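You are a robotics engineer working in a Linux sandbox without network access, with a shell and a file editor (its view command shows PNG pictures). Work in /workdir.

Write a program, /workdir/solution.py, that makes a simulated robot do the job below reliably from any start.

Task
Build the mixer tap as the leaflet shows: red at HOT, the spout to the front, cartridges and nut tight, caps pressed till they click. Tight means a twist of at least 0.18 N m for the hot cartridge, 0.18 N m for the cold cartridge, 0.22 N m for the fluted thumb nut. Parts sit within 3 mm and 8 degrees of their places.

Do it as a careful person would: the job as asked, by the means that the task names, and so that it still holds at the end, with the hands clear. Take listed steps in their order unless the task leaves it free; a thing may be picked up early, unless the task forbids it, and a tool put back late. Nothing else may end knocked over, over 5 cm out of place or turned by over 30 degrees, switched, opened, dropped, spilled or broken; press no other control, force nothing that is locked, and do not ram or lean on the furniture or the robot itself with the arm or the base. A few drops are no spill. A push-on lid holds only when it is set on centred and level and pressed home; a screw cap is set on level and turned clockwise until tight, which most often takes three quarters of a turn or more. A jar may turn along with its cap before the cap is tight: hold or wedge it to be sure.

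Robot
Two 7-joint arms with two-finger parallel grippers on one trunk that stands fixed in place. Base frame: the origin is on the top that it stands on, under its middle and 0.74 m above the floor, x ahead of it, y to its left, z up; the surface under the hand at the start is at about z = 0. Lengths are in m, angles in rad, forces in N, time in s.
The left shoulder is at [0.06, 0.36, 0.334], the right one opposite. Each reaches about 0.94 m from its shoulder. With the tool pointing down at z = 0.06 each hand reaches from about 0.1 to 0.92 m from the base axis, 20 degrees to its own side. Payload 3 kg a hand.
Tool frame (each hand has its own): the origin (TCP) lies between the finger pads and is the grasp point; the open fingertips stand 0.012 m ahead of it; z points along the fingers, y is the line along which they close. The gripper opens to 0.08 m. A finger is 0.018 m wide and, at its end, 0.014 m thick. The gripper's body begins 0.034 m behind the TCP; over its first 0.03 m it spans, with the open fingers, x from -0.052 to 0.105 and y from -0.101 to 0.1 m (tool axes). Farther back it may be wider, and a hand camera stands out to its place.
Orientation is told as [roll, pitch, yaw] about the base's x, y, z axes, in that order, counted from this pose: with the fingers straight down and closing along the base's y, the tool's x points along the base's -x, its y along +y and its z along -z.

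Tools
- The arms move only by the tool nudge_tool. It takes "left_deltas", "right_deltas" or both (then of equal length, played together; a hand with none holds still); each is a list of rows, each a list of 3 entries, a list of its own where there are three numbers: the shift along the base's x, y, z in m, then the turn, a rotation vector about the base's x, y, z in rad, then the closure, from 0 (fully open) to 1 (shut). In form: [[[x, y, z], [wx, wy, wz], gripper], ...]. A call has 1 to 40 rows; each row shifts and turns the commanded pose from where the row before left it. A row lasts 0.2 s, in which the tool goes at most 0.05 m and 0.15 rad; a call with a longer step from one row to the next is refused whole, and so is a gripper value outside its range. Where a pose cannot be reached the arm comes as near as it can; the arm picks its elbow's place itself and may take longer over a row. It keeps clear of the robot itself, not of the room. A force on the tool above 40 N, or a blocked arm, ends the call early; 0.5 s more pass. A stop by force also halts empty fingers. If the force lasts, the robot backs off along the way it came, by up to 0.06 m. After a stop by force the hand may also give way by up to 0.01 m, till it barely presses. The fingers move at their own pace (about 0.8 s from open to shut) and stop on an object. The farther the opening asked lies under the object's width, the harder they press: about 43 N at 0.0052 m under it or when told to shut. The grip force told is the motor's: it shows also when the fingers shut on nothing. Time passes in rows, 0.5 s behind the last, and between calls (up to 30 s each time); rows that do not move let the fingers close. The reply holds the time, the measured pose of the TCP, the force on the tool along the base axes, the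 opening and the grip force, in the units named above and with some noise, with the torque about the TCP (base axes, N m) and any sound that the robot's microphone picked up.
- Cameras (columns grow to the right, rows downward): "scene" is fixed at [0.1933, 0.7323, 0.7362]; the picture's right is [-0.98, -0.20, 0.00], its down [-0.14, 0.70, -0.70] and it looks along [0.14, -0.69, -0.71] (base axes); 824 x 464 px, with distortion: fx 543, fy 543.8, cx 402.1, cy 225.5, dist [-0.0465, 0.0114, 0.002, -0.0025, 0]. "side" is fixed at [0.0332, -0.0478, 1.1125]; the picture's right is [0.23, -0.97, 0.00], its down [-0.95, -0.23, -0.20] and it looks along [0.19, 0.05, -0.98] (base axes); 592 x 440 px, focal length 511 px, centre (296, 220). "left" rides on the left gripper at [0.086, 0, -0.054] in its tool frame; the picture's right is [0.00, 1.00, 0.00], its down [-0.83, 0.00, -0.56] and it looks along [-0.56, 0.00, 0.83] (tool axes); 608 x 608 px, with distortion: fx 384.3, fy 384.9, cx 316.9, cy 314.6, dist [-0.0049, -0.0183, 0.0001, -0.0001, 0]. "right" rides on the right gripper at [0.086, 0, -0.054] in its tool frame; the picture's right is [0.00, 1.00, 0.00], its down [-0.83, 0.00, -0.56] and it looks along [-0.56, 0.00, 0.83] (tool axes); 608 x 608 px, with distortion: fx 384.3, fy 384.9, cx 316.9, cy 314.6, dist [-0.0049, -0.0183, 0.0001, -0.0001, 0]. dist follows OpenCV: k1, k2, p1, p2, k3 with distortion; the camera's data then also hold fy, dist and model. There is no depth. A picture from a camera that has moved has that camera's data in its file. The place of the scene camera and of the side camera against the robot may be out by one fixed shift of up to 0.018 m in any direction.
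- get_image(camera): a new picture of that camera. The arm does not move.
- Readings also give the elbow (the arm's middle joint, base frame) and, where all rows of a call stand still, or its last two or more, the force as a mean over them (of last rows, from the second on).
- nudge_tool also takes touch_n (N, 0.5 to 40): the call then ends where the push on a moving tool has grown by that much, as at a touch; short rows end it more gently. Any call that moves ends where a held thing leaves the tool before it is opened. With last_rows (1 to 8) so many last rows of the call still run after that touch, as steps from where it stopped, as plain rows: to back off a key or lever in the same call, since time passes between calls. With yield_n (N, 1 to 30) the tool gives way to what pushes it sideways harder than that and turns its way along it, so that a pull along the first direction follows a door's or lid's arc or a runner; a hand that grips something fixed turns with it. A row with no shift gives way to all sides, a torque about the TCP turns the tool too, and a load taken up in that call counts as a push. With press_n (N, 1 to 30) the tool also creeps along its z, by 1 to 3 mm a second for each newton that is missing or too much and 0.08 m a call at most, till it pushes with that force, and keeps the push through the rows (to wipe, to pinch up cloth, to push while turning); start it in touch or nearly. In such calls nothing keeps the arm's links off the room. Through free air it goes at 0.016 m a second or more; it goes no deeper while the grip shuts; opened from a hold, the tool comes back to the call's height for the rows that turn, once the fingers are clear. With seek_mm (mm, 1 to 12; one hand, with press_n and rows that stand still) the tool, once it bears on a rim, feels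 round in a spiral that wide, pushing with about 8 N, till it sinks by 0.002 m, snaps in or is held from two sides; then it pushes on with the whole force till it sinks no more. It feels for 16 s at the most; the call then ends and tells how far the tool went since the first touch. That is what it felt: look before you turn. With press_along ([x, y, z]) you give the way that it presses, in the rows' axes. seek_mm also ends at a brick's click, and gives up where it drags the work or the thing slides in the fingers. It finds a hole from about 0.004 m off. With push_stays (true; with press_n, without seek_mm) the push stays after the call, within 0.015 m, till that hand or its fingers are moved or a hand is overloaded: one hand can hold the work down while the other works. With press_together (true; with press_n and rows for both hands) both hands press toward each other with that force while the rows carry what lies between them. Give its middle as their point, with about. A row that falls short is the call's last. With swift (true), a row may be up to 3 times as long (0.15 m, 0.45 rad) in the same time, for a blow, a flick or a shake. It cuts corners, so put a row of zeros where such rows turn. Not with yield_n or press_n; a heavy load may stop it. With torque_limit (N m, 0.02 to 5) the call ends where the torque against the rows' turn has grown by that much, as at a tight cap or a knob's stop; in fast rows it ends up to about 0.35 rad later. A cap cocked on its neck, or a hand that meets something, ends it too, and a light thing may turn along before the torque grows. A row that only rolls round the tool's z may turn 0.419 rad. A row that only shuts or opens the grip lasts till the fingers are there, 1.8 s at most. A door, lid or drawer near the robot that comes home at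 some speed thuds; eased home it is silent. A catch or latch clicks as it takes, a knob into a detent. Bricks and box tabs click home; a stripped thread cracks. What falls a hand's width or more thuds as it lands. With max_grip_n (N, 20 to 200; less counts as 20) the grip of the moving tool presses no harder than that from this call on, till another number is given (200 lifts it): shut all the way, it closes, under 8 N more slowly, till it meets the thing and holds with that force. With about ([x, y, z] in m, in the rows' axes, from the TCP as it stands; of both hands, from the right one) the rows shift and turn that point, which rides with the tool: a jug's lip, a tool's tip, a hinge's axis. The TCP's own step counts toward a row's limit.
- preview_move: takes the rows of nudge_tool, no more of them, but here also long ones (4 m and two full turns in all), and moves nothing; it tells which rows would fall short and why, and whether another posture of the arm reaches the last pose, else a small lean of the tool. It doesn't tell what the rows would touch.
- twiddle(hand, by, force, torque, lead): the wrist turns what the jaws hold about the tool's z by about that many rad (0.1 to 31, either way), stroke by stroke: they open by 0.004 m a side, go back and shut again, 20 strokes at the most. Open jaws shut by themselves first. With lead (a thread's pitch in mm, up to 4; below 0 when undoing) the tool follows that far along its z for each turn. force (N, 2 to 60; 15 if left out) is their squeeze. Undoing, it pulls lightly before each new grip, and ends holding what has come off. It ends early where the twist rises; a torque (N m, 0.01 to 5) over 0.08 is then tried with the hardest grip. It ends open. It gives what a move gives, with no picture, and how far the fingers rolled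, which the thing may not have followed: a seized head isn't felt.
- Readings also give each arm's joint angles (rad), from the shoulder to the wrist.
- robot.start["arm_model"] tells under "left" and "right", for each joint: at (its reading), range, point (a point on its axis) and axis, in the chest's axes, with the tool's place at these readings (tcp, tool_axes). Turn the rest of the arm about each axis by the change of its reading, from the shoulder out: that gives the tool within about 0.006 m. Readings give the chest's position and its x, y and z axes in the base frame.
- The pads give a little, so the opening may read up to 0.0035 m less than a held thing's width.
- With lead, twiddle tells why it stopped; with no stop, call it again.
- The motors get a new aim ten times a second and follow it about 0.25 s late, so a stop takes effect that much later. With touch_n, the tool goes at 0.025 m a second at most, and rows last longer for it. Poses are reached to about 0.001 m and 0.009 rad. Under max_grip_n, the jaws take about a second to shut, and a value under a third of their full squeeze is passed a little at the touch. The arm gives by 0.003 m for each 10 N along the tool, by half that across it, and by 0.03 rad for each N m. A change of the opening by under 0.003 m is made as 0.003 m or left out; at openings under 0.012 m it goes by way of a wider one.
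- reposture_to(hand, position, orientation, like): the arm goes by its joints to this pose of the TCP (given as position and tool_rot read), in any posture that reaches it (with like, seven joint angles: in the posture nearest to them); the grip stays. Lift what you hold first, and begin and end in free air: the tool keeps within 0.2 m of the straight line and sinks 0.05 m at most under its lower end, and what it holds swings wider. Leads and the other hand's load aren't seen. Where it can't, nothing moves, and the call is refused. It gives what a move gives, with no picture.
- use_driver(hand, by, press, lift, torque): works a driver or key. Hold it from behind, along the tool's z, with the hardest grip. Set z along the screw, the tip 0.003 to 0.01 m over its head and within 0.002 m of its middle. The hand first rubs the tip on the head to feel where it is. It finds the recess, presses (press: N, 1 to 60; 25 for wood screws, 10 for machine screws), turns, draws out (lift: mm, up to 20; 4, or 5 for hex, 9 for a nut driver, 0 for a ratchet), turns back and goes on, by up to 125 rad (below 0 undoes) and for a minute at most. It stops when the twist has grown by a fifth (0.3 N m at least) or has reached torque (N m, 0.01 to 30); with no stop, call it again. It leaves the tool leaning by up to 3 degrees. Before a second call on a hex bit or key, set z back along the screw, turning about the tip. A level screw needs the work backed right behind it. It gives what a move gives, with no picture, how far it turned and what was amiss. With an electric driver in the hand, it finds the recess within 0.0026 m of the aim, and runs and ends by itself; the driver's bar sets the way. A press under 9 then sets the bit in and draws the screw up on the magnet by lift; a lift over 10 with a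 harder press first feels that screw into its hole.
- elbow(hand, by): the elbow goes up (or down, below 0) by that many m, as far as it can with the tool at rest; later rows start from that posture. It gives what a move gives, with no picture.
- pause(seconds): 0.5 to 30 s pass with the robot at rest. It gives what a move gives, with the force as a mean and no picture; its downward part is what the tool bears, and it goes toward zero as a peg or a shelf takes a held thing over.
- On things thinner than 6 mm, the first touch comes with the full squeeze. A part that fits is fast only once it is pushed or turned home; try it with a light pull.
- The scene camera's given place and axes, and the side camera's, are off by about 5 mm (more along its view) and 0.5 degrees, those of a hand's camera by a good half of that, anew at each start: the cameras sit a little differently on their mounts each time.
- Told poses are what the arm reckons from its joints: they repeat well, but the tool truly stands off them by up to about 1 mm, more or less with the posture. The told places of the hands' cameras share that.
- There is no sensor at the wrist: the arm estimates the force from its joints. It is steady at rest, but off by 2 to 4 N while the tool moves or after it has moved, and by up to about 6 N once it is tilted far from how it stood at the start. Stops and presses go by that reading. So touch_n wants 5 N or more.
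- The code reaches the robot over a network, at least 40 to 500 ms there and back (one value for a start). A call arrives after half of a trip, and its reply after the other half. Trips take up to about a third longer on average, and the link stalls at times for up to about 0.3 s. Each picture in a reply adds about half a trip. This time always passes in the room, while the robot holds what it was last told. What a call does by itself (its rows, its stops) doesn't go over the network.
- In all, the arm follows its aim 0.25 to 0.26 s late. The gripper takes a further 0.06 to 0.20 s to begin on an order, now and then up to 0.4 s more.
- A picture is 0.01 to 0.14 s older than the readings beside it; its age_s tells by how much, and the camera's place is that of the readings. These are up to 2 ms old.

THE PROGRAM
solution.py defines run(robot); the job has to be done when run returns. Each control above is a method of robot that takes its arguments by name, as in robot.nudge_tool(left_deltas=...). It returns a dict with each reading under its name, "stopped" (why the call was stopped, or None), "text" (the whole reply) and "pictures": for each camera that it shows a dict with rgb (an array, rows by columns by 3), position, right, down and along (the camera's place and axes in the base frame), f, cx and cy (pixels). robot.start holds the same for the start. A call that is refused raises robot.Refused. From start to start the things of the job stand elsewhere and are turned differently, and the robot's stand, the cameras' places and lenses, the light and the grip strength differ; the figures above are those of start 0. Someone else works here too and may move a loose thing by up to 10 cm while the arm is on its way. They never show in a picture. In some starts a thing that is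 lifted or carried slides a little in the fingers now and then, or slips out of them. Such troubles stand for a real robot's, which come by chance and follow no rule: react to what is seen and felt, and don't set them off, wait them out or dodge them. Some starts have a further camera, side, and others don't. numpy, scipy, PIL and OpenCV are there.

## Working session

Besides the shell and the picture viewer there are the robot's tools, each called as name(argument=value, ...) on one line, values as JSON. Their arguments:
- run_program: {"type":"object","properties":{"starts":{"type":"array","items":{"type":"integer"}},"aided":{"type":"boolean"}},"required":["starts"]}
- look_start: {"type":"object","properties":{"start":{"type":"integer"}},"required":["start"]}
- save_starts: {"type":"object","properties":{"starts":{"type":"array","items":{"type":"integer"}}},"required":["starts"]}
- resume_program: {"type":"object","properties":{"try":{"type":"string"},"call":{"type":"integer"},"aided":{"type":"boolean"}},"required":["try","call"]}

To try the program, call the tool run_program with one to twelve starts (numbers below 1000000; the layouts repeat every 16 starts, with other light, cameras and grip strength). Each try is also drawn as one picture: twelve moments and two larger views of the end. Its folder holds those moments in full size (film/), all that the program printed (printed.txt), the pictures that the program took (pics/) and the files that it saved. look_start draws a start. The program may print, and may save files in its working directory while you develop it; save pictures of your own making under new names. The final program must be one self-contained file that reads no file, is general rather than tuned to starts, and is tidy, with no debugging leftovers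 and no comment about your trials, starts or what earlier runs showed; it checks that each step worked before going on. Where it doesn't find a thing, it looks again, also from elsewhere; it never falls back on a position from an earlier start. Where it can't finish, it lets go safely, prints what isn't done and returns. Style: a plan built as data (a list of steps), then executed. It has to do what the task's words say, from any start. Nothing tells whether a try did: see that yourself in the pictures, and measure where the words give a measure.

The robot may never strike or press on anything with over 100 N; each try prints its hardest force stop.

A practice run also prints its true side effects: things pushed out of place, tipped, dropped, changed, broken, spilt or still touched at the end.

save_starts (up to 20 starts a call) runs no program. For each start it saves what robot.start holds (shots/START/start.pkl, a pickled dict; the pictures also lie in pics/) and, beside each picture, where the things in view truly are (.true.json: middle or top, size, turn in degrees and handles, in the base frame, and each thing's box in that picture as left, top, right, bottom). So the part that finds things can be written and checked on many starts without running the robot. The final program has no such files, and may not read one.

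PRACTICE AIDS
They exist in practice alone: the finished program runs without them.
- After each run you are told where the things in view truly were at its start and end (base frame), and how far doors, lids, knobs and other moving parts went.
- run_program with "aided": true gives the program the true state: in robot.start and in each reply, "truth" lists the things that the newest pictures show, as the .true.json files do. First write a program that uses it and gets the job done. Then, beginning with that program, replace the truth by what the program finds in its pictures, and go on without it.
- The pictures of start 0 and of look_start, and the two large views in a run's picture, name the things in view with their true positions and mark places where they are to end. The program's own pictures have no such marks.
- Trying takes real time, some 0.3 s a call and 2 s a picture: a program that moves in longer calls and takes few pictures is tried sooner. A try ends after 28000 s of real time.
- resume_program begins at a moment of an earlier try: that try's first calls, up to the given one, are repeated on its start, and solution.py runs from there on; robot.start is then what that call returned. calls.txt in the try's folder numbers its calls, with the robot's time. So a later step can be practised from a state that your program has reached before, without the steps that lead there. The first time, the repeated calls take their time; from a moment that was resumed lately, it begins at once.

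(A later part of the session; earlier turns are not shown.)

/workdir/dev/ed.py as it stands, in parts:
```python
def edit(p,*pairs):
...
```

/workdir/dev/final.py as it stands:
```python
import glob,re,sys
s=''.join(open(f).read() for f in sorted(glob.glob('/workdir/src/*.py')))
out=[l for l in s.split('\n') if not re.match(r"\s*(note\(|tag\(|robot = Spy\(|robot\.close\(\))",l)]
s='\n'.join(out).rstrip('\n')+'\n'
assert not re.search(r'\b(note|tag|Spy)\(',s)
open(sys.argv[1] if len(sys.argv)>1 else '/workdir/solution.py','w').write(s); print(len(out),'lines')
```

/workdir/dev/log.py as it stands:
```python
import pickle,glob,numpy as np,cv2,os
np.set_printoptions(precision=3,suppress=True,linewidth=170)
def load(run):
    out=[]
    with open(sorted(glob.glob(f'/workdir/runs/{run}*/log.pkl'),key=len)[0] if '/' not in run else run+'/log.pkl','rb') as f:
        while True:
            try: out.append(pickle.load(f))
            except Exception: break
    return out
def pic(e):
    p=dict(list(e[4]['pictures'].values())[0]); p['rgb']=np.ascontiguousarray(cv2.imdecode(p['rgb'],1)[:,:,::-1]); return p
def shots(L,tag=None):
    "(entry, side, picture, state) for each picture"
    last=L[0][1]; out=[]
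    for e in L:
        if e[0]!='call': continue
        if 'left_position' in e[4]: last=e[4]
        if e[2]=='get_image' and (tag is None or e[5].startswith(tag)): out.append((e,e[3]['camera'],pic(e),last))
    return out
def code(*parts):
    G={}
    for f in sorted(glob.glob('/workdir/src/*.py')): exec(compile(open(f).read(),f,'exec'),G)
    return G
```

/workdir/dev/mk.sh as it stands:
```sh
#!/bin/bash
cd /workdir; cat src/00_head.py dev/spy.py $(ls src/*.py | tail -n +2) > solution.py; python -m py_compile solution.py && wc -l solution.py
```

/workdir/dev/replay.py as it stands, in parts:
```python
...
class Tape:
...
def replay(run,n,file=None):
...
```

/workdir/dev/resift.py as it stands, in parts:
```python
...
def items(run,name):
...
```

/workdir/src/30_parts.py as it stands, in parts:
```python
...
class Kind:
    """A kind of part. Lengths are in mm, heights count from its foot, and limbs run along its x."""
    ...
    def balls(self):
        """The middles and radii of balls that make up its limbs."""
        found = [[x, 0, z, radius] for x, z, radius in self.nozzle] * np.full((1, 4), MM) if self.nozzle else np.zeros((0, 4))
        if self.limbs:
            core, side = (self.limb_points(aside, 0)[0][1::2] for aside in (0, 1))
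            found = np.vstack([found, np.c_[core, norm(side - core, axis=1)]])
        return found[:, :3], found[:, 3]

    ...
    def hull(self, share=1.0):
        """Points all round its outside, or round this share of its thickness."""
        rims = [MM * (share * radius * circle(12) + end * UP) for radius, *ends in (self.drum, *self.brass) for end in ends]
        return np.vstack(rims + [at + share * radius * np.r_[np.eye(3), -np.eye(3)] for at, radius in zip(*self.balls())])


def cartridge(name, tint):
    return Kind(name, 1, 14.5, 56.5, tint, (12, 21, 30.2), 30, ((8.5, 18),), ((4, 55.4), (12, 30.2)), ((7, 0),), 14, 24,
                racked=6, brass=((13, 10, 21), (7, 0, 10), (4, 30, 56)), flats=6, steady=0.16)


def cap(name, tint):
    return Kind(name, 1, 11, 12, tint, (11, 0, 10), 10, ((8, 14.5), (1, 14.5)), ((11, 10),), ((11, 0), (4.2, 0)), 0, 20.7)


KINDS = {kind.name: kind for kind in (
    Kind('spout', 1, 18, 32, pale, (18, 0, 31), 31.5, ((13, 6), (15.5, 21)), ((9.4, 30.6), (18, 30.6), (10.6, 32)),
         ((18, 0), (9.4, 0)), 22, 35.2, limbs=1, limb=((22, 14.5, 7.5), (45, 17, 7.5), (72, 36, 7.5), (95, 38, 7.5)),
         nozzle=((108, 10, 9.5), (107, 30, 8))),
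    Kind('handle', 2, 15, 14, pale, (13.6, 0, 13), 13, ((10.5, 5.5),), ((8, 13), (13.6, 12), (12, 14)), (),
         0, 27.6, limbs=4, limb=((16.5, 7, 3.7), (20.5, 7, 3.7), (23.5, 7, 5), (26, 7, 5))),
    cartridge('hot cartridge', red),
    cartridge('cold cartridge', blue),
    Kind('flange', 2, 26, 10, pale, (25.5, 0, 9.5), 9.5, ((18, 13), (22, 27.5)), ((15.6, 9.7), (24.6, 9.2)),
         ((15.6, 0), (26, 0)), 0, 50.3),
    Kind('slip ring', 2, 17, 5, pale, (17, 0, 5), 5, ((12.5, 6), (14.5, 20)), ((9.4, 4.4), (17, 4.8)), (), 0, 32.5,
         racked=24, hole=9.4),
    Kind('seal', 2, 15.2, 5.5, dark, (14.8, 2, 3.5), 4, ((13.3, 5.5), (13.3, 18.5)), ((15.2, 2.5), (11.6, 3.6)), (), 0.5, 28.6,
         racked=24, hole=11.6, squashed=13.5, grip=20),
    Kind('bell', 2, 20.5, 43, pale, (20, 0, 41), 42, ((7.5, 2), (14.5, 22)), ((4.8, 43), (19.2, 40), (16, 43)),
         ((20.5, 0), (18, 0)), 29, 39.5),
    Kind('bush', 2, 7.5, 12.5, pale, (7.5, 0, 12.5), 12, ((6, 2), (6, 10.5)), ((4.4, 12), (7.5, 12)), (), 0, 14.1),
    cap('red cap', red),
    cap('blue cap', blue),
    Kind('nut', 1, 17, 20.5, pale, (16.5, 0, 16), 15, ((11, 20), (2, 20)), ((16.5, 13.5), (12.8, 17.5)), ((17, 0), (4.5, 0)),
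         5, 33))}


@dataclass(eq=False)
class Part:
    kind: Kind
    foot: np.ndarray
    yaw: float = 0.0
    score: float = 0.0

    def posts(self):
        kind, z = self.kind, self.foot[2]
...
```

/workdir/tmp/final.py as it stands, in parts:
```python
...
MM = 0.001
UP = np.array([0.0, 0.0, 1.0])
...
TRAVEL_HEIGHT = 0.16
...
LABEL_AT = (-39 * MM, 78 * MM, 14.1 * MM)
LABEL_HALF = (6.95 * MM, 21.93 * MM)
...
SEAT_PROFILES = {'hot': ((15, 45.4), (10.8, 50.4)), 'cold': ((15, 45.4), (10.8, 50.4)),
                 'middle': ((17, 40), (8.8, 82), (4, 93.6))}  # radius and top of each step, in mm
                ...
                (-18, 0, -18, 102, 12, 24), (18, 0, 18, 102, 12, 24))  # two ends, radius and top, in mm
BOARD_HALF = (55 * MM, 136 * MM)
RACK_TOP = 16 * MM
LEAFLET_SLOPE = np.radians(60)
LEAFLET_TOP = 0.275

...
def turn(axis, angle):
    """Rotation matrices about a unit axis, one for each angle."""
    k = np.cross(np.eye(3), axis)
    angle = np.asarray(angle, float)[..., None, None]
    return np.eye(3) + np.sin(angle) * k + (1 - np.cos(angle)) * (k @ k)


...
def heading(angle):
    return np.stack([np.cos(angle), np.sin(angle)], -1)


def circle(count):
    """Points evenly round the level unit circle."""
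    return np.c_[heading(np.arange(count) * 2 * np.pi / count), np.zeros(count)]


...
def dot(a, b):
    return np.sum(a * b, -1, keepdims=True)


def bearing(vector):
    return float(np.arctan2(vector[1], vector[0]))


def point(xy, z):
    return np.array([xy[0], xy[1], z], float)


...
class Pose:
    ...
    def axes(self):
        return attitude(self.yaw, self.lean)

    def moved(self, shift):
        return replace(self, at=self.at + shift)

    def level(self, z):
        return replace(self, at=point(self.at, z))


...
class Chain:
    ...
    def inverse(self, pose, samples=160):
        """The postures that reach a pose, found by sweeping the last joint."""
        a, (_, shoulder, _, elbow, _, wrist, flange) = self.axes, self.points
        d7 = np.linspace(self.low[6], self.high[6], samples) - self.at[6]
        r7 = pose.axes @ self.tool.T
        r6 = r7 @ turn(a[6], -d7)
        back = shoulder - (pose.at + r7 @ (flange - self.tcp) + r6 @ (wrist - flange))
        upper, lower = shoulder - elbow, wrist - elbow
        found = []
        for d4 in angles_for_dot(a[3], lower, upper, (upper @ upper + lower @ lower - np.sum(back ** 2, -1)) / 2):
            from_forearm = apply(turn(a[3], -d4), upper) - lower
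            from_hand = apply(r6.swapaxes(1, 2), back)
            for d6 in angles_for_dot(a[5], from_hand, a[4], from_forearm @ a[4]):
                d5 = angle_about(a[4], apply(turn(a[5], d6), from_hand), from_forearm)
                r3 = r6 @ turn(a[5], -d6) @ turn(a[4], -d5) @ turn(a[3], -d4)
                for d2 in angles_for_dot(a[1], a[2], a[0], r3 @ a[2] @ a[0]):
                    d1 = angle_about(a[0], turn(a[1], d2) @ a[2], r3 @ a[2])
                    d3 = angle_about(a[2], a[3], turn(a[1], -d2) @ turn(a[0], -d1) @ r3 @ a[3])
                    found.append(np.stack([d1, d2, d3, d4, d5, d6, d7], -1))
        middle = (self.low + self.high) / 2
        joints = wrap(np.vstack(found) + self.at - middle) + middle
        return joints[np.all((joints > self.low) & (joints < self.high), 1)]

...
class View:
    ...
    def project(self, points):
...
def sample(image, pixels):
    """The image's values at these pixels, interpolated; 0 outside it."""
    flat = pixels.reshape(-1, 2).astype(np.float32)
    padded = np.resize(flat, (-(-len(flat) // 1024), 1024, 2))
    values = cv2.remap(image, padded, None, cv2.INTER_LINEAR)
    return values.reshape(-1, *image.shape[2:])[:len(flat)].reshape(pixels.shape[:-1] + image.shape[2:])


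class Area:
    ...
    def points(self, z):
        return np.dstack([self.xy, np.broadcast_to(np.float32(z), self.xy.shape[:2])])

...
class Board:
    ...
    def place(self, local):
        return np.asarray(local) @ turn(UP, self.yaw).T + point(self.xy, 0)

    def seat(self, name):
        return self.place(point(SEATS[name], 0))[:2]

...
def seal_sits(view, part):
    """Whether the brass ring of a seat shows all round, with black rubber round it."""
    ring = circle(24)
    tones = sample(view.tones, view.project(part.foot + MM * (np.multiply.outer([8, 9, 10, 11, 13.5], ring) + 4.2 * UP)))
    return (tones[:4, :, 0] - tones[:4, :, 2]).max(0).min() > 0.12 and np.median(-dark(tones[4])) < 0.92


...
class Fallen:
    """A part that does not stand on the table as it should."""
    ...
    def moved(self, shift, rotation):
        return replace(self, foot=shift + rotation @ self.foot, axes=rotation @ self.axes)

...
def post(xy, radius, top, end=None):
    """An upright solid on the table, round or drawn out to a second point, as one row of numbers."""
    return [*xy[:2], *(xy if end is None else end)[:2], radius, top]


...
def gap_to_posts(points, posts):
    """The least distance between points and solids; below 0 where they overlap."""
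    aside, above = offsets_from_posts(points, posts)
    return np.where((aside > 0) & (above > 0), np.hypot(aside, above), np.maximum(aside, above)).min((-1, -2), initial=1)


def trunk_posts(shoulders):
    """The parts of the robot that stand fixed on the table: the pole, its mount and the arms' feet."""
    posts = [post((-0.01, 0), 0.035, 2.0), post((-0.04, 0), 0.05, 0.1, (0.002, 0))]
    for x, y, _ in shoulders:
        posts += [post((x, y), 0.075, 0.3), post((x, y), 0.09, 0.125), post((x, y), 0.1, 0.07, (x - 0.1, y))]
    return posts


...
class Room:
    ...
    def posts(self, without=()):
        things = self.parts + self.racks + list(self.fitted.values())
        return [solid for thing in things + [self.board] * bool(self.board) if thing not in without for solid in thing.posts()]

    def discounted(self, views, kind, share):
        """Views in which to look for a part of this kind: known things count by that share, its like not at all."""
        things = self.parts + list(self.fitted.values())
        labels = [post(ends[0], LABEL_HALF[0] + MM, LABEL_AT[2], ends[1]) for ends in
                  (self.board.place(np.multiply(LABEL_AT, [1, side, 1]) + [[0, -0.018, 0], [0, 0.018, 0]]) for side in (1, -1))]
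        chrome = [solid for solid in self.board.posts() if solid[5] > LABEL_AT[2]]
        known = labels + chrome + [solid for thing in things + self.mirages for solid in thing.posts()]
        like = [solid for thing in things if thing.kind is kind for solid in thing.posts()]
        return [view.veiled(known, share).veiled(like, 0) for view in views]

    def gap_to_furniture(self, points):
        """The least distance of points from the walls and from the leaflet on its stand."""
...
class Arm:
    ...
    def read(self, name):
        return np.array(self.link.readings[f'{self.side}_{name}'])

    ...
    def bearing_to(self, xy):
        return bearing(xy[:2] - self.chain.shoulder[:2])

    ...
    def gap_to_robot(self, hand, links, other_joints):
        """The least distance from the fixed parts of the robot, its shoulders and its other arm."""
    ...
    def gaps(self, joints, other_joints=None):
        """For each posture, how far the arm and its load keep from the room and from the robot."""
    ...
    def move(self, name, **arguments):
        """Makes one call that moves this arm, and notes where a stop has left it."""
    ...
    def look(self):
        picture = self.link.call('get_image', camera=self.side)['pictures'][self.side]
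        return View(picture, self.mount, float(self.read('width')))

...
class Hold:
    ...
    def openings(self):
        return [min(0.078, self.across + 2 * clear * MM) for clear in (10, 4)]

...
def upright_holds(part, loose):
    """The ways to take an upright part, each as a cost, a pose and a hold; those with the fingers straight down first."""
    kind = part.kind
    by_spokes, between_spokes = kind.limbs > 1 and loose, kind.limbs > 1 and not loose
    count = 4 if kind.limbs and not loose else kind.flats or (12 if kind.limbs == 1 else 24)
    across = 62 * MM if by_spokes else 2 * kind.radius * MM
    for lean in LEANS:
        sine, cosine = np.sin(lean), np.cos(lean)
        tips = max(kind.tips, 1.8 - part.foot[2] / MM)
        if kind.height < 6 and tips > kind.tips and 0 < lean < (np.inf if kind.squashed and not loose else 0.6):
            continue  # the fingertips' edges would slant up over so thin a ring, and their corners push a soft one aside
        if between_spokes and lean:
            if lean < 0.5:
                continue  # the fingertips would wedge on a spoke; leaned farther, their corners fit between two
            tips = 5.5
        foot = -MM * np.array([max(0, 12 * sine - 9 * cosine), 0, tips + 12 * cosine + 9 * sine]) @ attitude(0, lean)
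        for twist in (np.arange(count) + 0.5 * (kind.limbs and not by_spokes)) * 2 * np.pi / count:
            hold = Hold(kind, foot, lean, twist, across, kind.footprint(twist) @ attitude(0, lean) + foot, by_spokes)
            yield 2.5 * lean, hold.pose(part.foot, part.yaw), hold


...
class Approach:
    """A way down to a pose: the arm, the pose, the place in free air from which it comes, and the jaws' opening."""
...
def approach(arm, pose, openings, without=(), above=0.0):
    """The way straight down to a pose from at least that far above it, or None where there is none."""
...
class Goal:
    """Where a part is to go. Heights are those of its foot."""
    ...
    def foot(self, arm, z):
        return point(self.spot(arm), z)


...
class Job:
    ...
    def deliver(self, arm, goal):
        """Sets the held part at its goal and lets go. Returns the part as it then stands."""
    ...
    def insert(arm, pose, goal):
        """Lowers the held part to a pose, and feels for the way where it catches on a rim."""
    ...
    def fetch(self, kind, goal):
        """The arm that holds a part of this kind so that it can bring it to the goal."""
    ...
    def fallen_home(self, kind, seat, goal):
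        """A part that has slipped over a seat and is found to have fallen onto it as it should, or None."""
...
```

```bash
cd /workdir && awk 'length>120{print FILENAME":"FNR":"$0}' src/*.py | grep -v "note(" | sed 's/^src\///'
```

```text
30_parts.py:52:        found = [[x, 0, z, radius] for x, z, radius in self.nozzle] * np.full((1, 4), MM) if self.nozzle else np.zeros((0, 4))
30_parts.py:61:        rims = [MM * (share * radius * circle(12) + end * UP) for radius, *ends in (self.drum, *self.brass) for end in ends]
30_parts.py:62:        return np.vstack(rims + [at + share * radius * np.r_[np.eye(3), -np.eye(3)] for at, radius in zip(*self.balls())])
30_parts.py:71:    return Kind(name, 1, 11, 12, tint, (11, 0, 10), 10, ((8, 14.5), (1, 14.5)), ((11, 10),), ((11, 0), (4.2, 0)), 0, 20.7)
30_parts.py:86:    Kind('seal', 2, 15.2, 5.5, dark, (14.8, 2, 3.5), 4, ((13.3, 5.5), (13.3, 18.5)), ((15.2, 2.5), (11.6, 3.6)), (), 0.5, 28.6,
30_parts.py:93:    Kind('nut', 1, 17, 20.5, pale, (16.5, 0, 16), 15, ((11, 20), (2, 20)), ((16.5, 13.5), (12.8, 17.5)), ((17, 0), (4.5, 0)),
30_parts.py:107:            return [post(self.foot, kind.radius * MM, z + kind.face * MM), post(self.foot, 4.5 * MM, z + kind.height * MM)]
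30_parts.py:125:        posts = [post(self.xy + aside * across - 0.068 * along, 0.009, RACK_TOP, self.xy + aside * across + 0.068 * along)
30_parts.py:169:    middle, left, right = (kind.limb_points(aside, lift)[0] @ turns + foot for aside, lift in ((0, 0.5), (2, 0), (-2, 0)))
35_edges.py:57:    tones = sample(view.tones, view.project(part.foot + MM * (np.multiply.outer([8, 9, 10, 11, 13.5], ring) + 4.2 * UP)))
37_fallen.py:38:        return Fallen(replace(self.kind, drum=(radius, 0, 2 * height)), self.foot + distance * MM * self.axes[:, 0], self.axes)
37_fallen.py:42:        posts = [post(at, radius, at[2] + radius) for at, radius in zip(self.foot + kind.balls()[0] @ self.axes.T, kind.balls()[1])]
37_fallen.py:63:    cosine, sine = heading(np.r_[(np.arange(12) + 0.5) * np.pi / 6, 0, 0, np.pi, np.pi]).T[:, :, None].astype(np.float32)
37_fallen.py:101:    rims = [(*rim, 1) for rim in kind.rims] + [(*rim, -1) for rim in kind.under or [(r, kind.height - h) for r, h in kind.rims]]
37_fallen.py:109:        shown = (ends * dot(toward, back[:, None, 2]) > 0.15) | ((radii > 0.92 * kind.drum[0]) & (dot(toward, radial) > 0))
37_fallen.py:111:        edges += [(points, np.cross(outward, toward[:, :1]), 1) for _, points, outward in outlines(kind, feet, axes, view.origin)]
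40_room.py:50:    return np.where((aside > 0) & (above > 0), np.hypot(aside, above), np.maximum(aside, above)).min((-1, -2), initial=1)
40_room.py:83:        return [solid for thing in things + [self.board] * bool(self.board) if thing not in without for solid in thing.posts()]
40_room.py:89:                  (self.board.place(np.multiply(LABEL_AT, [1, side, 1]) + [[0, -0.018, 0], [0, 0.018, 0]]) for side in (1, -1))]
40_room.py:100:        way, (dx, dy) = (self.leaflet[1] - self.leaflet[0]) / length, np.moveaxis(points[..., :2] - self.leaflet[0], -1, 0)
40_room.py:109:        beside = np.maximum(np.minimum(posts[:, :2], posts[:, 2:4]) - high[:2], low[:2] - np.maximum(posts[:, :2], posts[:, 2:4]))
45_sift.py:13:        self.barred = np.float32(np.minimum(room.gap_to_furniture(points), gap_to_posts(points, trunk_posts(room.shoulders))) < 0)
45_sift.py:36:        tilts = np.where(np.isnan(tilts), random.triangular(0, 0.4, np.pi, count), tilts) * random.choice([-1, 1], count)
45_sift.py:71:    return [Fallen(kind, middle - some @ kind.middle, some, score) for middle, some, score in zip(middles, axes, scores)]
45_sift.py:100:    middles, axes, _ = evolve(pose_score(views, kind, ground, 1, False), middles, axes, [(100, 50, 2 * MM, 0.15)], 1, random)
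45_sift.py:101:    rounds = [(50, 60, MM, 0.1), (24, 80, 0.7 * MM, 0.06), (10, 100, 0.4 * MM, 0.04), (4, 100, 0.2 * MM, 0.02), (1, 1, MM, 0)]
50_arm.py:83:        return room, self.gap_to_robot(hand, links, self.other.read('joint angles') if other_joints is None else other_joints)
50_arm.py:171:            xy = here.at[:2] + np.outer(shares, line) + np.outer(np.sin(np.pi * shares ** 1.5), bow * heading(bearing(line) + np.pi / 2))
50_arm.py:195:        """Carries the load slowly and low to a pose, from which the arm reaches the further ones. False without a move."""
60_grasp.py:42:    """The ways to take an upright part, each as a cost, a pose and a hold; those with the fingers straight down first."""
60_grasp.py:51:            continue  # the fingertips' edges would slant up over so thin a ring, and their corners push a soft one aside
60_grasp.py:63:    """For each of two jaws that close along this line, the points at which it meets a part; and the size between them."""
60_grasp.py:68:    return [points[abs(along - end) < 0.5 * MM] for end in (along.min(), along.max())], 62 * MM if kind.limbs > 1 else np.ptp(along)
60_grasp.py:89:    """The best place for the jaws on a fallen part at one attitude: its cost, the pose and the size between the jaws."""
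60_grasp.py:110:    """The ways to take a fallen part, the best first: across its axis, so that leaning the hand rights it; or anyhow."""
60_grasp.py:117:        if not righting or hold.tilt < (1.73 if part.tilt > 2 else part.kind.steady):  # from upside down it takes two turns
60_grasp.py:155:        gate = pose.level(max(TRAVEL_HEIGHT, pose.at[2] + above)).moved(point(out * heading(behind.bearing_to(pose.at)), 0))
60_grasp.py:159:            return Approach(arm, pose, gate, opening, joints, (strain + high_strain) / 2 + tight + 0.3 * penalty + 10 * out)
60_grasp.py:210:        ways = (approach(arm, Pose(foot + turn(UP, yaw) @ (pose.at - origin), pose.yaw + yaw, pose.lean), again.openings())
70_job.py:198:        return any(arm.feel(pose, step=step) or arm.read('position')[2] < pose.at[2] + 2 * MM for step in (4 * MM, 2 * MM))
70_job.py:225:        part = hold.fallen.moved(arm.pose.at, arm.axes) if hold.fallen else Part(hold.kind, home, way.pose.yaw + hold.twist)
70_job.py:247:        """Stands the held part on the bare table, off some spared ground and easy to take again, and looks at it there."""
70_job.py:254:        free = np.minimum(gap_to_posts(feet[:, None], [*room.posts(), *spared]), room.gap_to_furniture(feet[:, None]) - 0.02)
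70_job.py:258:            yaws = [yaw for yaw, points in covered.items() if min(room.gap(points), gap_to_posts(points, spared)) > 0.02]
70_job.py:259:            goal = Goal(lambda _: foot[:2], home, home + 6 * MM, home, [yaw for yaw in yaws if not suits or suits(foot, yaw)])
70_job.py:279:        near = [other for other in everything if other is not part and gap_to_posts(part.foot[None], other.posts()) < 0.16]
70_job.py:299:            for wanted, part in chain(fallen, product((goal, None), (part for part in parts if isinstance(part, Part)))):
70_job.py:374:        inside = max([radius + 2.5 for radius, end in SEAT_PROFILES[seat] if end * MM > goal.home + top - 2 * MM] + [6.5])
75_steps.py:32:        goal = Goal(lambda arm: arm.board.seat(self.seat), self.entry * MM, self.caught * MM, self.home * MM, yaws, self.push)
75_steps.py:33:        job.room.fitted[self.seat, self.home] = job.fallen_home(kind, self.seat, goal) or job.deliver(job.fetch(kind, goal), goal)
```

```bash
cd /workdir && cp tmp/final.py tmp/before.py && cp -r src tmp/src_before && python - <<'E'
import sys; sys.path.insert(0,'dev')
from ed import edit
edit('30_parts.py',
("""        found = [[x, 0, z, radius] for x, z, radius in self.nozzle] * np.full((1, 4), MM) if self.nozzle else np.zeros((0, 4))
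""","""        found = MM * np.reshape([[x, 0, z, radius] for x, z, radius in self.nozzle], (-1, 4))
"""),
("""        rims = [MM * (share * radius * circle(12) + end * UP) for radius, *ends in (self.drum, *self.brass) for end in ends]
        return np.vstack(rims + [at + share * radius * np.r_[np.eye(3), -np.eye(3)] for at, radius in zip(*self.balls())])
""","""        rims = [MM * (share * radius * circle(12) + end * UP)
                for radius, *ends in (self.drum, *self.brass) for end in ends]
        limbs = [at + share * radius * np.r_[np.eye(3), -np.eye(3)] for at, radius in zip(*self.balls())]
        return np.vstack(rims + limbs)
"""),
(("def cartridge(name, tint):","@dataclass(eq=False)\nclass Part:"),
'''def cartridge(name, tint):
    return Kind(name, count=1, radius=14.5, height=56.5, tint=tint, drum=(12, 21, 30.2), face=30,
                bands=((8.5, 18),), rims=((4, 55.4), (12, 30.2)), under=((7, 0),), tips=14, width=24,
                racked=6, brass=((13, 10, 21), (7, 0, 10), (4, 30, 56)), flats=6, steady=0.16)


def cap(name, tint):
    return Kind(name, count=1, radius=11, height=12, tint=tint, drum=(11, 0, 10), face=10,
                bands=((8, 14.5), (1, 14.5)), rims=((11, 10),), under=((11, 0), (4.2, 0)), tips=0, width=20.7)


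KINDS = {kind.name: kind for kind in (
    Kind('spout', count=1, radius=18, height=32, tint=pale, drum=(18, 0, 31), face=31.5,
         bands=((13, 6), (15.5, 21)), rims=((9.4, 30.6), (18, 30.6), (10.6, 32)), under=((18, 0), (9.4, 0)),
         tips=22, width=35.2, limbs=1, limb=((22, 14.5, 7.5), (45, 17, 7.5), (72, 36, 7.5), (95, 38, 7.5)),
         nozzle=((108, 10, 9.5), (107, 30, 8))),
    Kind('handle', count=2, radius=15, height=14, tint=pale, drum=(13.6, 0, 13), face=13,
         bands=((10.5, 5.5),), rims=((8, 13), (13.6, 12), (12, 14)), under=(),
         tips=0, width=27.6, limbs=4, limb=((16.5, 7, 3.7), (20.5, 7, 3.7), (23.5, 7, 5), (26, 7, 5))),
    cartridge('hot cartridge', red),
    cartridge('cold cartridge', blue),
    Kind('flange', count=2, radius=26, height=10, tint=pale, drum=(25.5, 0, 9.5), face=9.5,
         bands=((18, 13), (22, 27.5)), rims=((15.6, 9.7), (24.6, 9.2)), under=((15.6, 0), (26, 0)),
         tips=0, width=50.3),
    Kind('slip ring', count=2, radius=17, height=5, tint=pale, drum=(17, 0, 5), face=5,
         bands=((12.5, 6), (14.5, 20)), rims=((9.4, 4.4), (17, 4.8)), under=(),
         tips=0, width=32.5, racked=24, hole=9.4),
    Kind('seal', count=2, radius=15.2, height=5.5, tint=dark, drum=(14.8, 2, 3.5), face=4,
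         bands=((13.3, 5.5), (13.3, 18.5)), rims=((15.2, 2.5), (11.6, 3.6)), under=(),
         tips=0.5, width=28.6, racked=24, hole=11.6, squashed=13.5, grip=20),
    Kind('bell', count=2, radius=20.5, height=43, tint=pale, drum=(20, 0, 41), face=42,
         bands=((7.5, 2), (14.5, 22)), rims=((4.8, 43), (19.2, 40), (16, 43)), under=((20.5, 0), (18, 0)),
         tips=29, width=39.5),
    Kind('bush', count=2, radius=7.5, height=12.5, tint=pale, drum=(7.5, 0, 12.5), face=12,
         bands=((6, 2), (6, 10.5)), rims=((4.4, 12), (7.5, 12)), under=(),
         tips=0, width=14.1),
    cap('red cap', red),
    cap('blue cap', blue),
    Kind('nut', count=1, radius=17, height=20.5, tint=pale, drum=(16.5, 0, 16), face=15,
         bands=((11, 20), (2, 20)), rims=((16.5, 13.5), (12.8, 17.5)), under=((17, 0), (4.5, 0)),
         tips=5, width=33))}


'''),
("z + kind.face * MM), post(self.foot, 4.5","z + kind.face * MM),\n                    post(self.foot, 4.5"),
("""        posts = [post(self.xy + aside * across - 0.068 * along, 0.009, RACK_TOP, self.xy + aside * across + 0.068 * along)
                 for aside in (-0.016, 0, 0.016)]
""","""        strips = [self.xy + aside * across for aside in (-0.016, 0, 0.016)]
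        posts = [post(middle - 0.068 * along, 0.009, RACK_TOP, middle + 0.068 * along) for middle in strips]
"""),
("@ turns + foot for aside, lift in","@ turns + foot\n                           for aside, lift in"))
edit('35_edges.py',("""    ring = circle(24)
    tones = sample(view.tones, view.project(part.foot + MM * (np.multiply.outer([8, 9, 10, 11, 13.5], ring) + 4.2 * UP)))
""","""    rings = np.multiply.outer([8, 9, 10, 11, 13.5], circle(24))
    tones = sample(view.tones, view.project(part.foot + MM * (rings + 4.2 * UP)))
"""))
edit('37_fallen.py',
("""        return Fallen(replace(self.kind, drum=(radius, 0, 2 * height)), self.foot + distance * MM * self.axes[:, 0], self.axes)
""","""        foot = self.foot + distance * MM * self.axes[:, 0]
        return Fallen(replace(self.kind, drum=(radius, 0, 2 * height)), foot, self.axes)
"""),
("""        posts = [post(at, radius, at[2] + radius) for at, radius in zip(self.foot + kind.balls()[0] @ self.axes.T, kind.balls()[1])]
""","""        balls, radii = kind.balls()
        posts = [post(at, radius, at[2] + radius) for at, radius in zip(self.foot + balls @ self.axes.T, radii)]
"""),
("""    cosine, sine = heading(np.r_[(np.arange(12) + 0.5) * np.pi / 6, 0, 0, np.pi, np.pi]).T""","""    angles = np.r_[(np.arange(12) + 0.5) * np.pi / 6, 0, 0, np.pi, np.pi]
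    cosine, sine = heading(angles).T"""),
("""    rims = [(*rim, 1) for rim in kind.rims] + [(*rim, -1) for rim in kind.under or [(r, kind.height - h) for r, h in kind.rims]]
""","""    under = kind.under or [(radius, kind.height - height) for radius, height in kind.rims]
    rims = [(*rim, 1) for rim in kind.rims] + [(*rim, -1) for rim in under]
"""),
("""        shown = (ends * dot(toward, back[:, None, 2]) > 0.15) | ((radii > 0.92 * kind.drum[0]) & (dot(toward, radial) > 0))
""","""        shown = ends * dot(toward, back[:, None, 2]) > 0.15
        shown |= (radii > 0.92 * kind.drum[0]) & (dot(toward, radial) > 0)
"""),
("toward[:, :1]), 1) for _, points","toward[:, :1]), 1)\n                  for _, points"))
edit('40_room.py',
("""    return np.where((aside > 0) & (above > 0), np.hypot(aside, above), np.maximum(aside, above)).min((-1, -2), initial=1)
""","""    gaps = np.where((aside > 0) & (above > 0), np.hypot(aside, above), np.maximum(aside, above))
    return gaps.min((-1, -2), initial=1)
"""),
("""list(self.fitted.values())
        return [solid for thing in things + [self.board] * bool(self.board) if thing""","""list(self.fitted.values()) + [self.board] * bool(self.board)
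        return [solid for thing in things if thing"""),
("""        labels = [post(ends[0], LABEL_HALF[0] + MM, LABEL_AT[2], ends[1]) for ends in
                  (self.board.place(np.multiply(LABEL_AT, [1, side, 1]) + [[0, -0.018, 0], [0, 0.018, 0]]) for side in (1, -1))]
""","""        ends = self.board.place(np.multiply(LABEL_AT, [[[1, 1, 1]], [[1, -1, 1]]]) + [[0, -0.018, 0], [0, 0.018, 0]])
        labels = [post(start, LABEL_HALF[0] + MM, LABEL_AT[2], end) for start, end in ends]
"""),
("""        way, (dx, dy) = (self.leaflet[1] - self.leaflet[0]) / length, np.moveaxis(""","""        way = (self.leaflet[1] - self.leaflet[0]) / length
        dx, dy = np.moveaxis("""),
("- high[:2], low[:2] - np.maximum(","- high[:2],\n                            low[:2] - np.maximum("))
edit('45_sift.py',
("""        self.barred = np.float32(np.minimum(room.gap_to_furniture(points), gap_to_posts(points, trunk_posts(room.shoulders))) < 0)
""","""        gaps = np.minimum(room.gap_to_furniture(points), gap_to_posts(points, trunk_posts(room.shoulders)))
        self.barred = np.float32(gaps < 0)
"""),
("np.pi, count), tilts) * random.choice([-1, 1], count)\n","np.pi, count), tilts)\n        tilts *= random.choice([-1, 1], count)\n"),
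("some, score) for middle, some, score in zip(middles","some, score)\n            for middle, some, score in zip(middles"),
("middles, axes, [(100, 50, 2 * MM, 0.15)], 1, random)","middles, axes,\n                              [(100, 50, 2 * MM, 0.15)], 1, random)"),
("(4, 100, 0.2 * MM, 0.02), (1, 1, MM, 0)]","(4, 100, 0.2 * MM, 0.02),\n              (1, 1, MM, 0)]"))
edit('50_arm.py',
("""        return room, self.gap_to_robot(hand, links, self.other.read('joint angles') if other_joints is None else other_joints)
""","""        if other_joints is None:
            other_joints = self.other.read('joint angles')
        return room, self.gap_to_robot(hand, links, other_joints)
"""),
("""            xy = here.at[:2] + np.outer(shares, line) + np.outer(np.sin(np.pi * shares ** 1.5), bow * heading(bearing(line) + np.pi / 2))
""","""            aside = bow * heading(bearing(line) + np.pi / 2)
            xy = here.at[:2] + np.outer(shares, line) + np.outer(np.sin(np.pi * shares ** 1.5), aside)
"""),
("Carries the load slowly and low to a pose, from which the arm reaches the further ones. False without a move.","Carries the load low to a pose, from which the arm reaches the further ones. False without a move."))
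edit('60_grasp.py',
("each as a cost, a pose and a hold; those with the fingers straight down first.","each as a cost, a pose and a hold; the least leaning first."),
("            continue  # the fingertips' edges would slant up over so thin a ring, and their corners push a soft one aside","            continue  # slanting fingertips would ride up over so thin a ring, or push a soft one aside"),
("For each of two jaws that close along this line, the points at which it meets a part; and the size between them.","For each jaw, as they close along this line, the points at which it meets a part; and the size between them."),
("""    return [points[abs(along - end) < 0.5 * MM] for end in (along.min(), along.max())], 62 * MM if kind.limbs > 1 else np.ptp(along)
""","""    contacts = [points[abs(along - end) < 0.5 * MM] for end in (along.min(), along.max())]
    return contacts, SPOKES_ACROSS if kind.limbs > 1 else np.ptp(along)
"""),
("across = 62 * MM if by_spokes","across = SPOKES_ACROSS if by_spokes"),
("at one attitude: its cost, the pose and the size between the jaws.","at one attitude: its cost, the pose and the size between them."),
("The ways to take a fallen part, the best first: across its axis, so that leaning the hand rights it; or anyhow.","The ways to take a fallen part, the best first: so that leaning the hand rights it, or else anyhow."),
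("""    found = []
    for cost, pose, across in filter(""","""    most_tilt = 1.73 if part.tilt > 2 else part.kind.steady  # from upside down it takes two turns
    found = []
    for cost, pose, across in filter("""),
("hold.tilt < (1.73 if part.tilt > 2 else part.kind.steady):  # from upside down it takes two turns","hold.tilt < most_tilt:"),
("""        gate = pose.level(max(TRAVEL_HEIGHT, pose.at[2] + above)).moved(point(out * heading(behind.bearing_to(pose.at)), 0))
""","""        outward = point(out * heading(behind.bearing_to(pose.at)), 0)
        gate = pose.level(max(TRAVEL_HEIGHT, pose.at[2] + above)).moved(outward)
"""),
("""            return Approach(arm, pose, gate, opening, joints, (strain + high_strain) / 2 + tight + 0.3 * penalty + 10 * out)
""","""            cost = (strain + high_strain) / 2 + tight + 0.3 * penalty + 10 * out
            return Approach(arm, pose, gate, opening, joints, cost)
"""),
("""        ways = (approach(arm, Pose(foot + turn(UP, yaw) @ (pose.at - origin), pose.yaw + yaw, pose.lean), again.openings())
                for _, pose, again in holds for arm in arms)
""","""        there = ((Pose(foot + turn(UP, yaw) @ (pose.at - origin), pose.yaw + yaw, pose.lean), again)
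                 for _, pose, again in holds)
        ways = (approach(arm, pose, again.openings()) for pose, again in there for arm in arms)
"""))
edit('00_head.py',("RACK_TOP = 16 * MM\n","SPOKES_ACROSS = 62 * MM\nRACK_TOP = 16 * MM\n"),("BOARD_HALF = (55 * MM, 136 * MM)\n","BOARD_HALF = (55 * MM, 136 * MM)\n\n# Other things on the table\n"))
edit('70_job.py',
("+ 2 * MM for step in (4 * MM, 2 * MM))","+ 2 * MM\n                   for step in (4 * MM, 2 * MM))"),
("""        part = hold.fallen.moved(arm.pose.at, arm.axes) if hold.fallen else Part(hold.kind, home, way.pose.yaw + hold.twist)
""","""        upright = Part(hold.kind, home, way.pose.yaw + hold.twist)
        part = hold.fallen.moved(arm.pose.at, arm.axes) if hold.fallen else upright
"""),
("Stands the held part on the bare table, off some spared ground and easy to take again, and looks at it there.","Stands the held part on the bare table, off some spared ground, where it is easy to take again."),
("*spared]), room.gap_to_furniture(feet","*spared]),\n                          room.gap_to_furniture(feet"),
("covered.items() if min(room.gap","covered.items()\n                    if min(room.gap"),
("""            goal = Goal(lambda _: foot[:2], home, home + 6 * MM, home, [yaw for yaw in yaws if not suits or suits(foot, yaw)])
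""","""            yaws = [yaw for yaw in yaws if not suits or suits(foot, yaw)]
            goal = Goal(lambda _: foot[:2], home, home + 6 * MM, home, yaws)
"""),
("for other in everything if other is not part and","for other in everything\n                if other is not part and"),
("""            for wanted, part in chain(fallen, product((goal, None), (part for part in parts if isinstance(part, Part)))):
""","""            standing = [part for part in parts if isinstance(part, Part)]
            for wanted, part in chain(fallen, product((goal, None), standing)):
"""),
("""        inside = max([radius + 2.5 for radius, end in SEAT_PROFILES[seat] if end * MM > goal.home + top - 2 * MM] + [6.5])
""","""        through_it = [radius for radius, end in SEAT_PROFILES[seat] if end * MM > goal.home + top - 2 * MM]
        inside = max(through_it + [4]) + 2.5
"""))
edit('75_steps.py',
("""        goal = Goal(lambda arm: arm.board.seat(self.seat), self.entry * MM, self.caught * MM, self.home * MM, yaws, self.push)
        job.room.fitted[self.seat, self.home] = job.fallen_home(kind, self.seat, goal) or job.deliver(job.fetch(kind, goal), goal)
""","""        heights = self.entry * MM, self.caught * MM, self.home * MM
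        goal = Goal(lambda arm: arm.board.seat(self.seat), *heights, yaws, self.push)
        part = job.fallen_home(kind, self.seat, goal) or job.deliver(job.fetch(kind, goal), goal)
        job.room.fitted[self.seat, self.home] = part
"""))
E
python dev/final.py tmp/final.py; awk 'length>120' tmp/final.py; cd tmp; python - <<'E'
import before as a, final as b, dataclasses, numpy as np
for n in a.KINDS:
    for f in dataclasses.fields(a.Kind):
        x,y=getattr(a.KINDS[n],f.name),getattr(b.KINDS[n],f.name)
        if (x.__name__!=y.__name__) if callable(x) else x!=y: print('DIFF',n,f.name,x,y)
    assert np.allclose(a.KINDS[n].hull(),b.KINDS[n].hull())
print(list(a.KINDS)==list(b.KINDS))
E
cd ..; grep -n "class Part:" -B4 tmp/final.py | head; cat dev/replay.py | head -60
```

```text
2449 lines
True
574-         tips=5, width=33))}
575-
576-
577-@dataclass(eq=False)
578:class Part:
"replay(run, n): the job object as it stood when call n+1 was about to be made (or at the end)"
import sys,os,json; sys.path.insert(0,'/workdir/dev')
from log import *
class Stop(BaseException): pass
class Tape:
    class Refused(Exception): pass
    def __init__(s,run,n):
        s.L=load(run); s.start=dict(s.L[0][1]); s.calls=[e for e in s.L if e[0] in('call','refused')]; s.i=0; s.n=n
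        k=run.split('start')[1]
        for f in (f'/workdir/shots/{k}/start.pkl',):
            if os.path.exists(f): s.start['pictures']=pickle.load(open(f,'rb'))['pictures']
    def __getattr__(s,name):
        def call(**kw):
            if s.i>=len(s.calls) or s.calls[s.i][1]>s.n: raise Stop()
            e=s.calls[s.i]
            if e[2]!=name: print('DIVERGED at',e[1],e[2],name); raise Stop()
            s.i+=1
            if e[0]=='refused': raise s.Refused(e[4])
            r=dict(e[4])
            if r.get('pictures'): r['pictures']={c:pic(e) for c in r['pictures']}
            return r
        return call
def replay(run,n,file=None):
    G={}; cwd=os.getcwd(); os.chdir('/workdir/tmp')
    exec(compile(open(file or f'/workdir/runs/{run}/solution.py').read(),'sol','exec'),G)
    jobs=[]; C=G.get('_Job',G['Job']); init=C.__init__
    def grab(self,robot): jobs.append(self); init(self,robot)
    C.__init__=grab
    try: G['run'](Tape(run,n))
    except Stop: pass
    os.chdir(cwd); return jobs[0],G
```

```bash
cd /workdir && cat > dev/same.py <<'E'
import sys; sys.path.insert(0,'/workdir/dev')
from replay import *
import replay as R
class Check(Tape):
    def __getattr__(s,name):
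        inner=Tape.__getattr__(s,name)
        def call(**kw):
            while s.i<len(s.calls) and s.calls[s.i][0]=='call' and s.calls[s.i][5].startswith('done') and s.calls[s.i][2]=='get_image' and name!='get_image': s.i+=1
            if s.i<len(s.calls):
                e=s.calls[s.i]
                fl=lambda v:[x for y in v for x in fl(y)] if isinstance(v,(list,tuple)) else [v]
                for k in kw:
                    a,b=fl(kw[k]),fl(e[3].get(k))
                    if len(a)!=len(b) or any(x!=y and (isinstance(x,str) or y is None or abs(x-y)>6e-4) for x,y in zip(a,b)):
                        s.__dict__.setdefault('d',[]).append(e[1]); print('differs',e[1],name,k,e[5]) if len(s.d)<4 else 0
            return inner(**kw)
        return call
R.Tape=Check
job,G=R.replay(sys.argv[1],10**9,'/workdir/tmp/final.py'); print('reached',job.link.robot.calls[job.link.robot.i-1][1],len(job.room.fitted))
E
(OMP_NUM_THREADS=1 timeout 550 python dev/same.py 041_start28 > tmp/s1.txt 2>&1 &  OMP_NUM_THREADS=1 timeout 550 python dev/same.py 041_start13 > tmp/s2.txt 2>&1; wait); tail -n 12 tmp/s1.txt tmp/s2.txt
```

```text
==> tmp/s1.txt <==
While trying to set the flange on the hot seat: the flange slipped out of the right hand.
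differs 63 reposture_to like tile
differs 65 reposture_to like tile
differs 67 reposture_to like tile
The tap is built.
reached 574 18

==> tmp/s2.txt <==
While trying to set the flange on the hot seat: the flange is not where it was.
differs 74 reposture_to position done flange
differs 74 reposture_to like done flange
differs 74 reposture_to orientation done flange
While trying to set the spout on the middle seat: the spout slipped out of the left hand.
DIVERGED at 515 preview_move nudge_tool
reached 514 17
```

```bash
cd /workdir && python dev/final.py && cp solution.py tmp/final_A.py && rm -rf runs/039_*/pics runs/039_*/film runs/040_*/pics runs/040_*/film
```

```text
2449 lines
```

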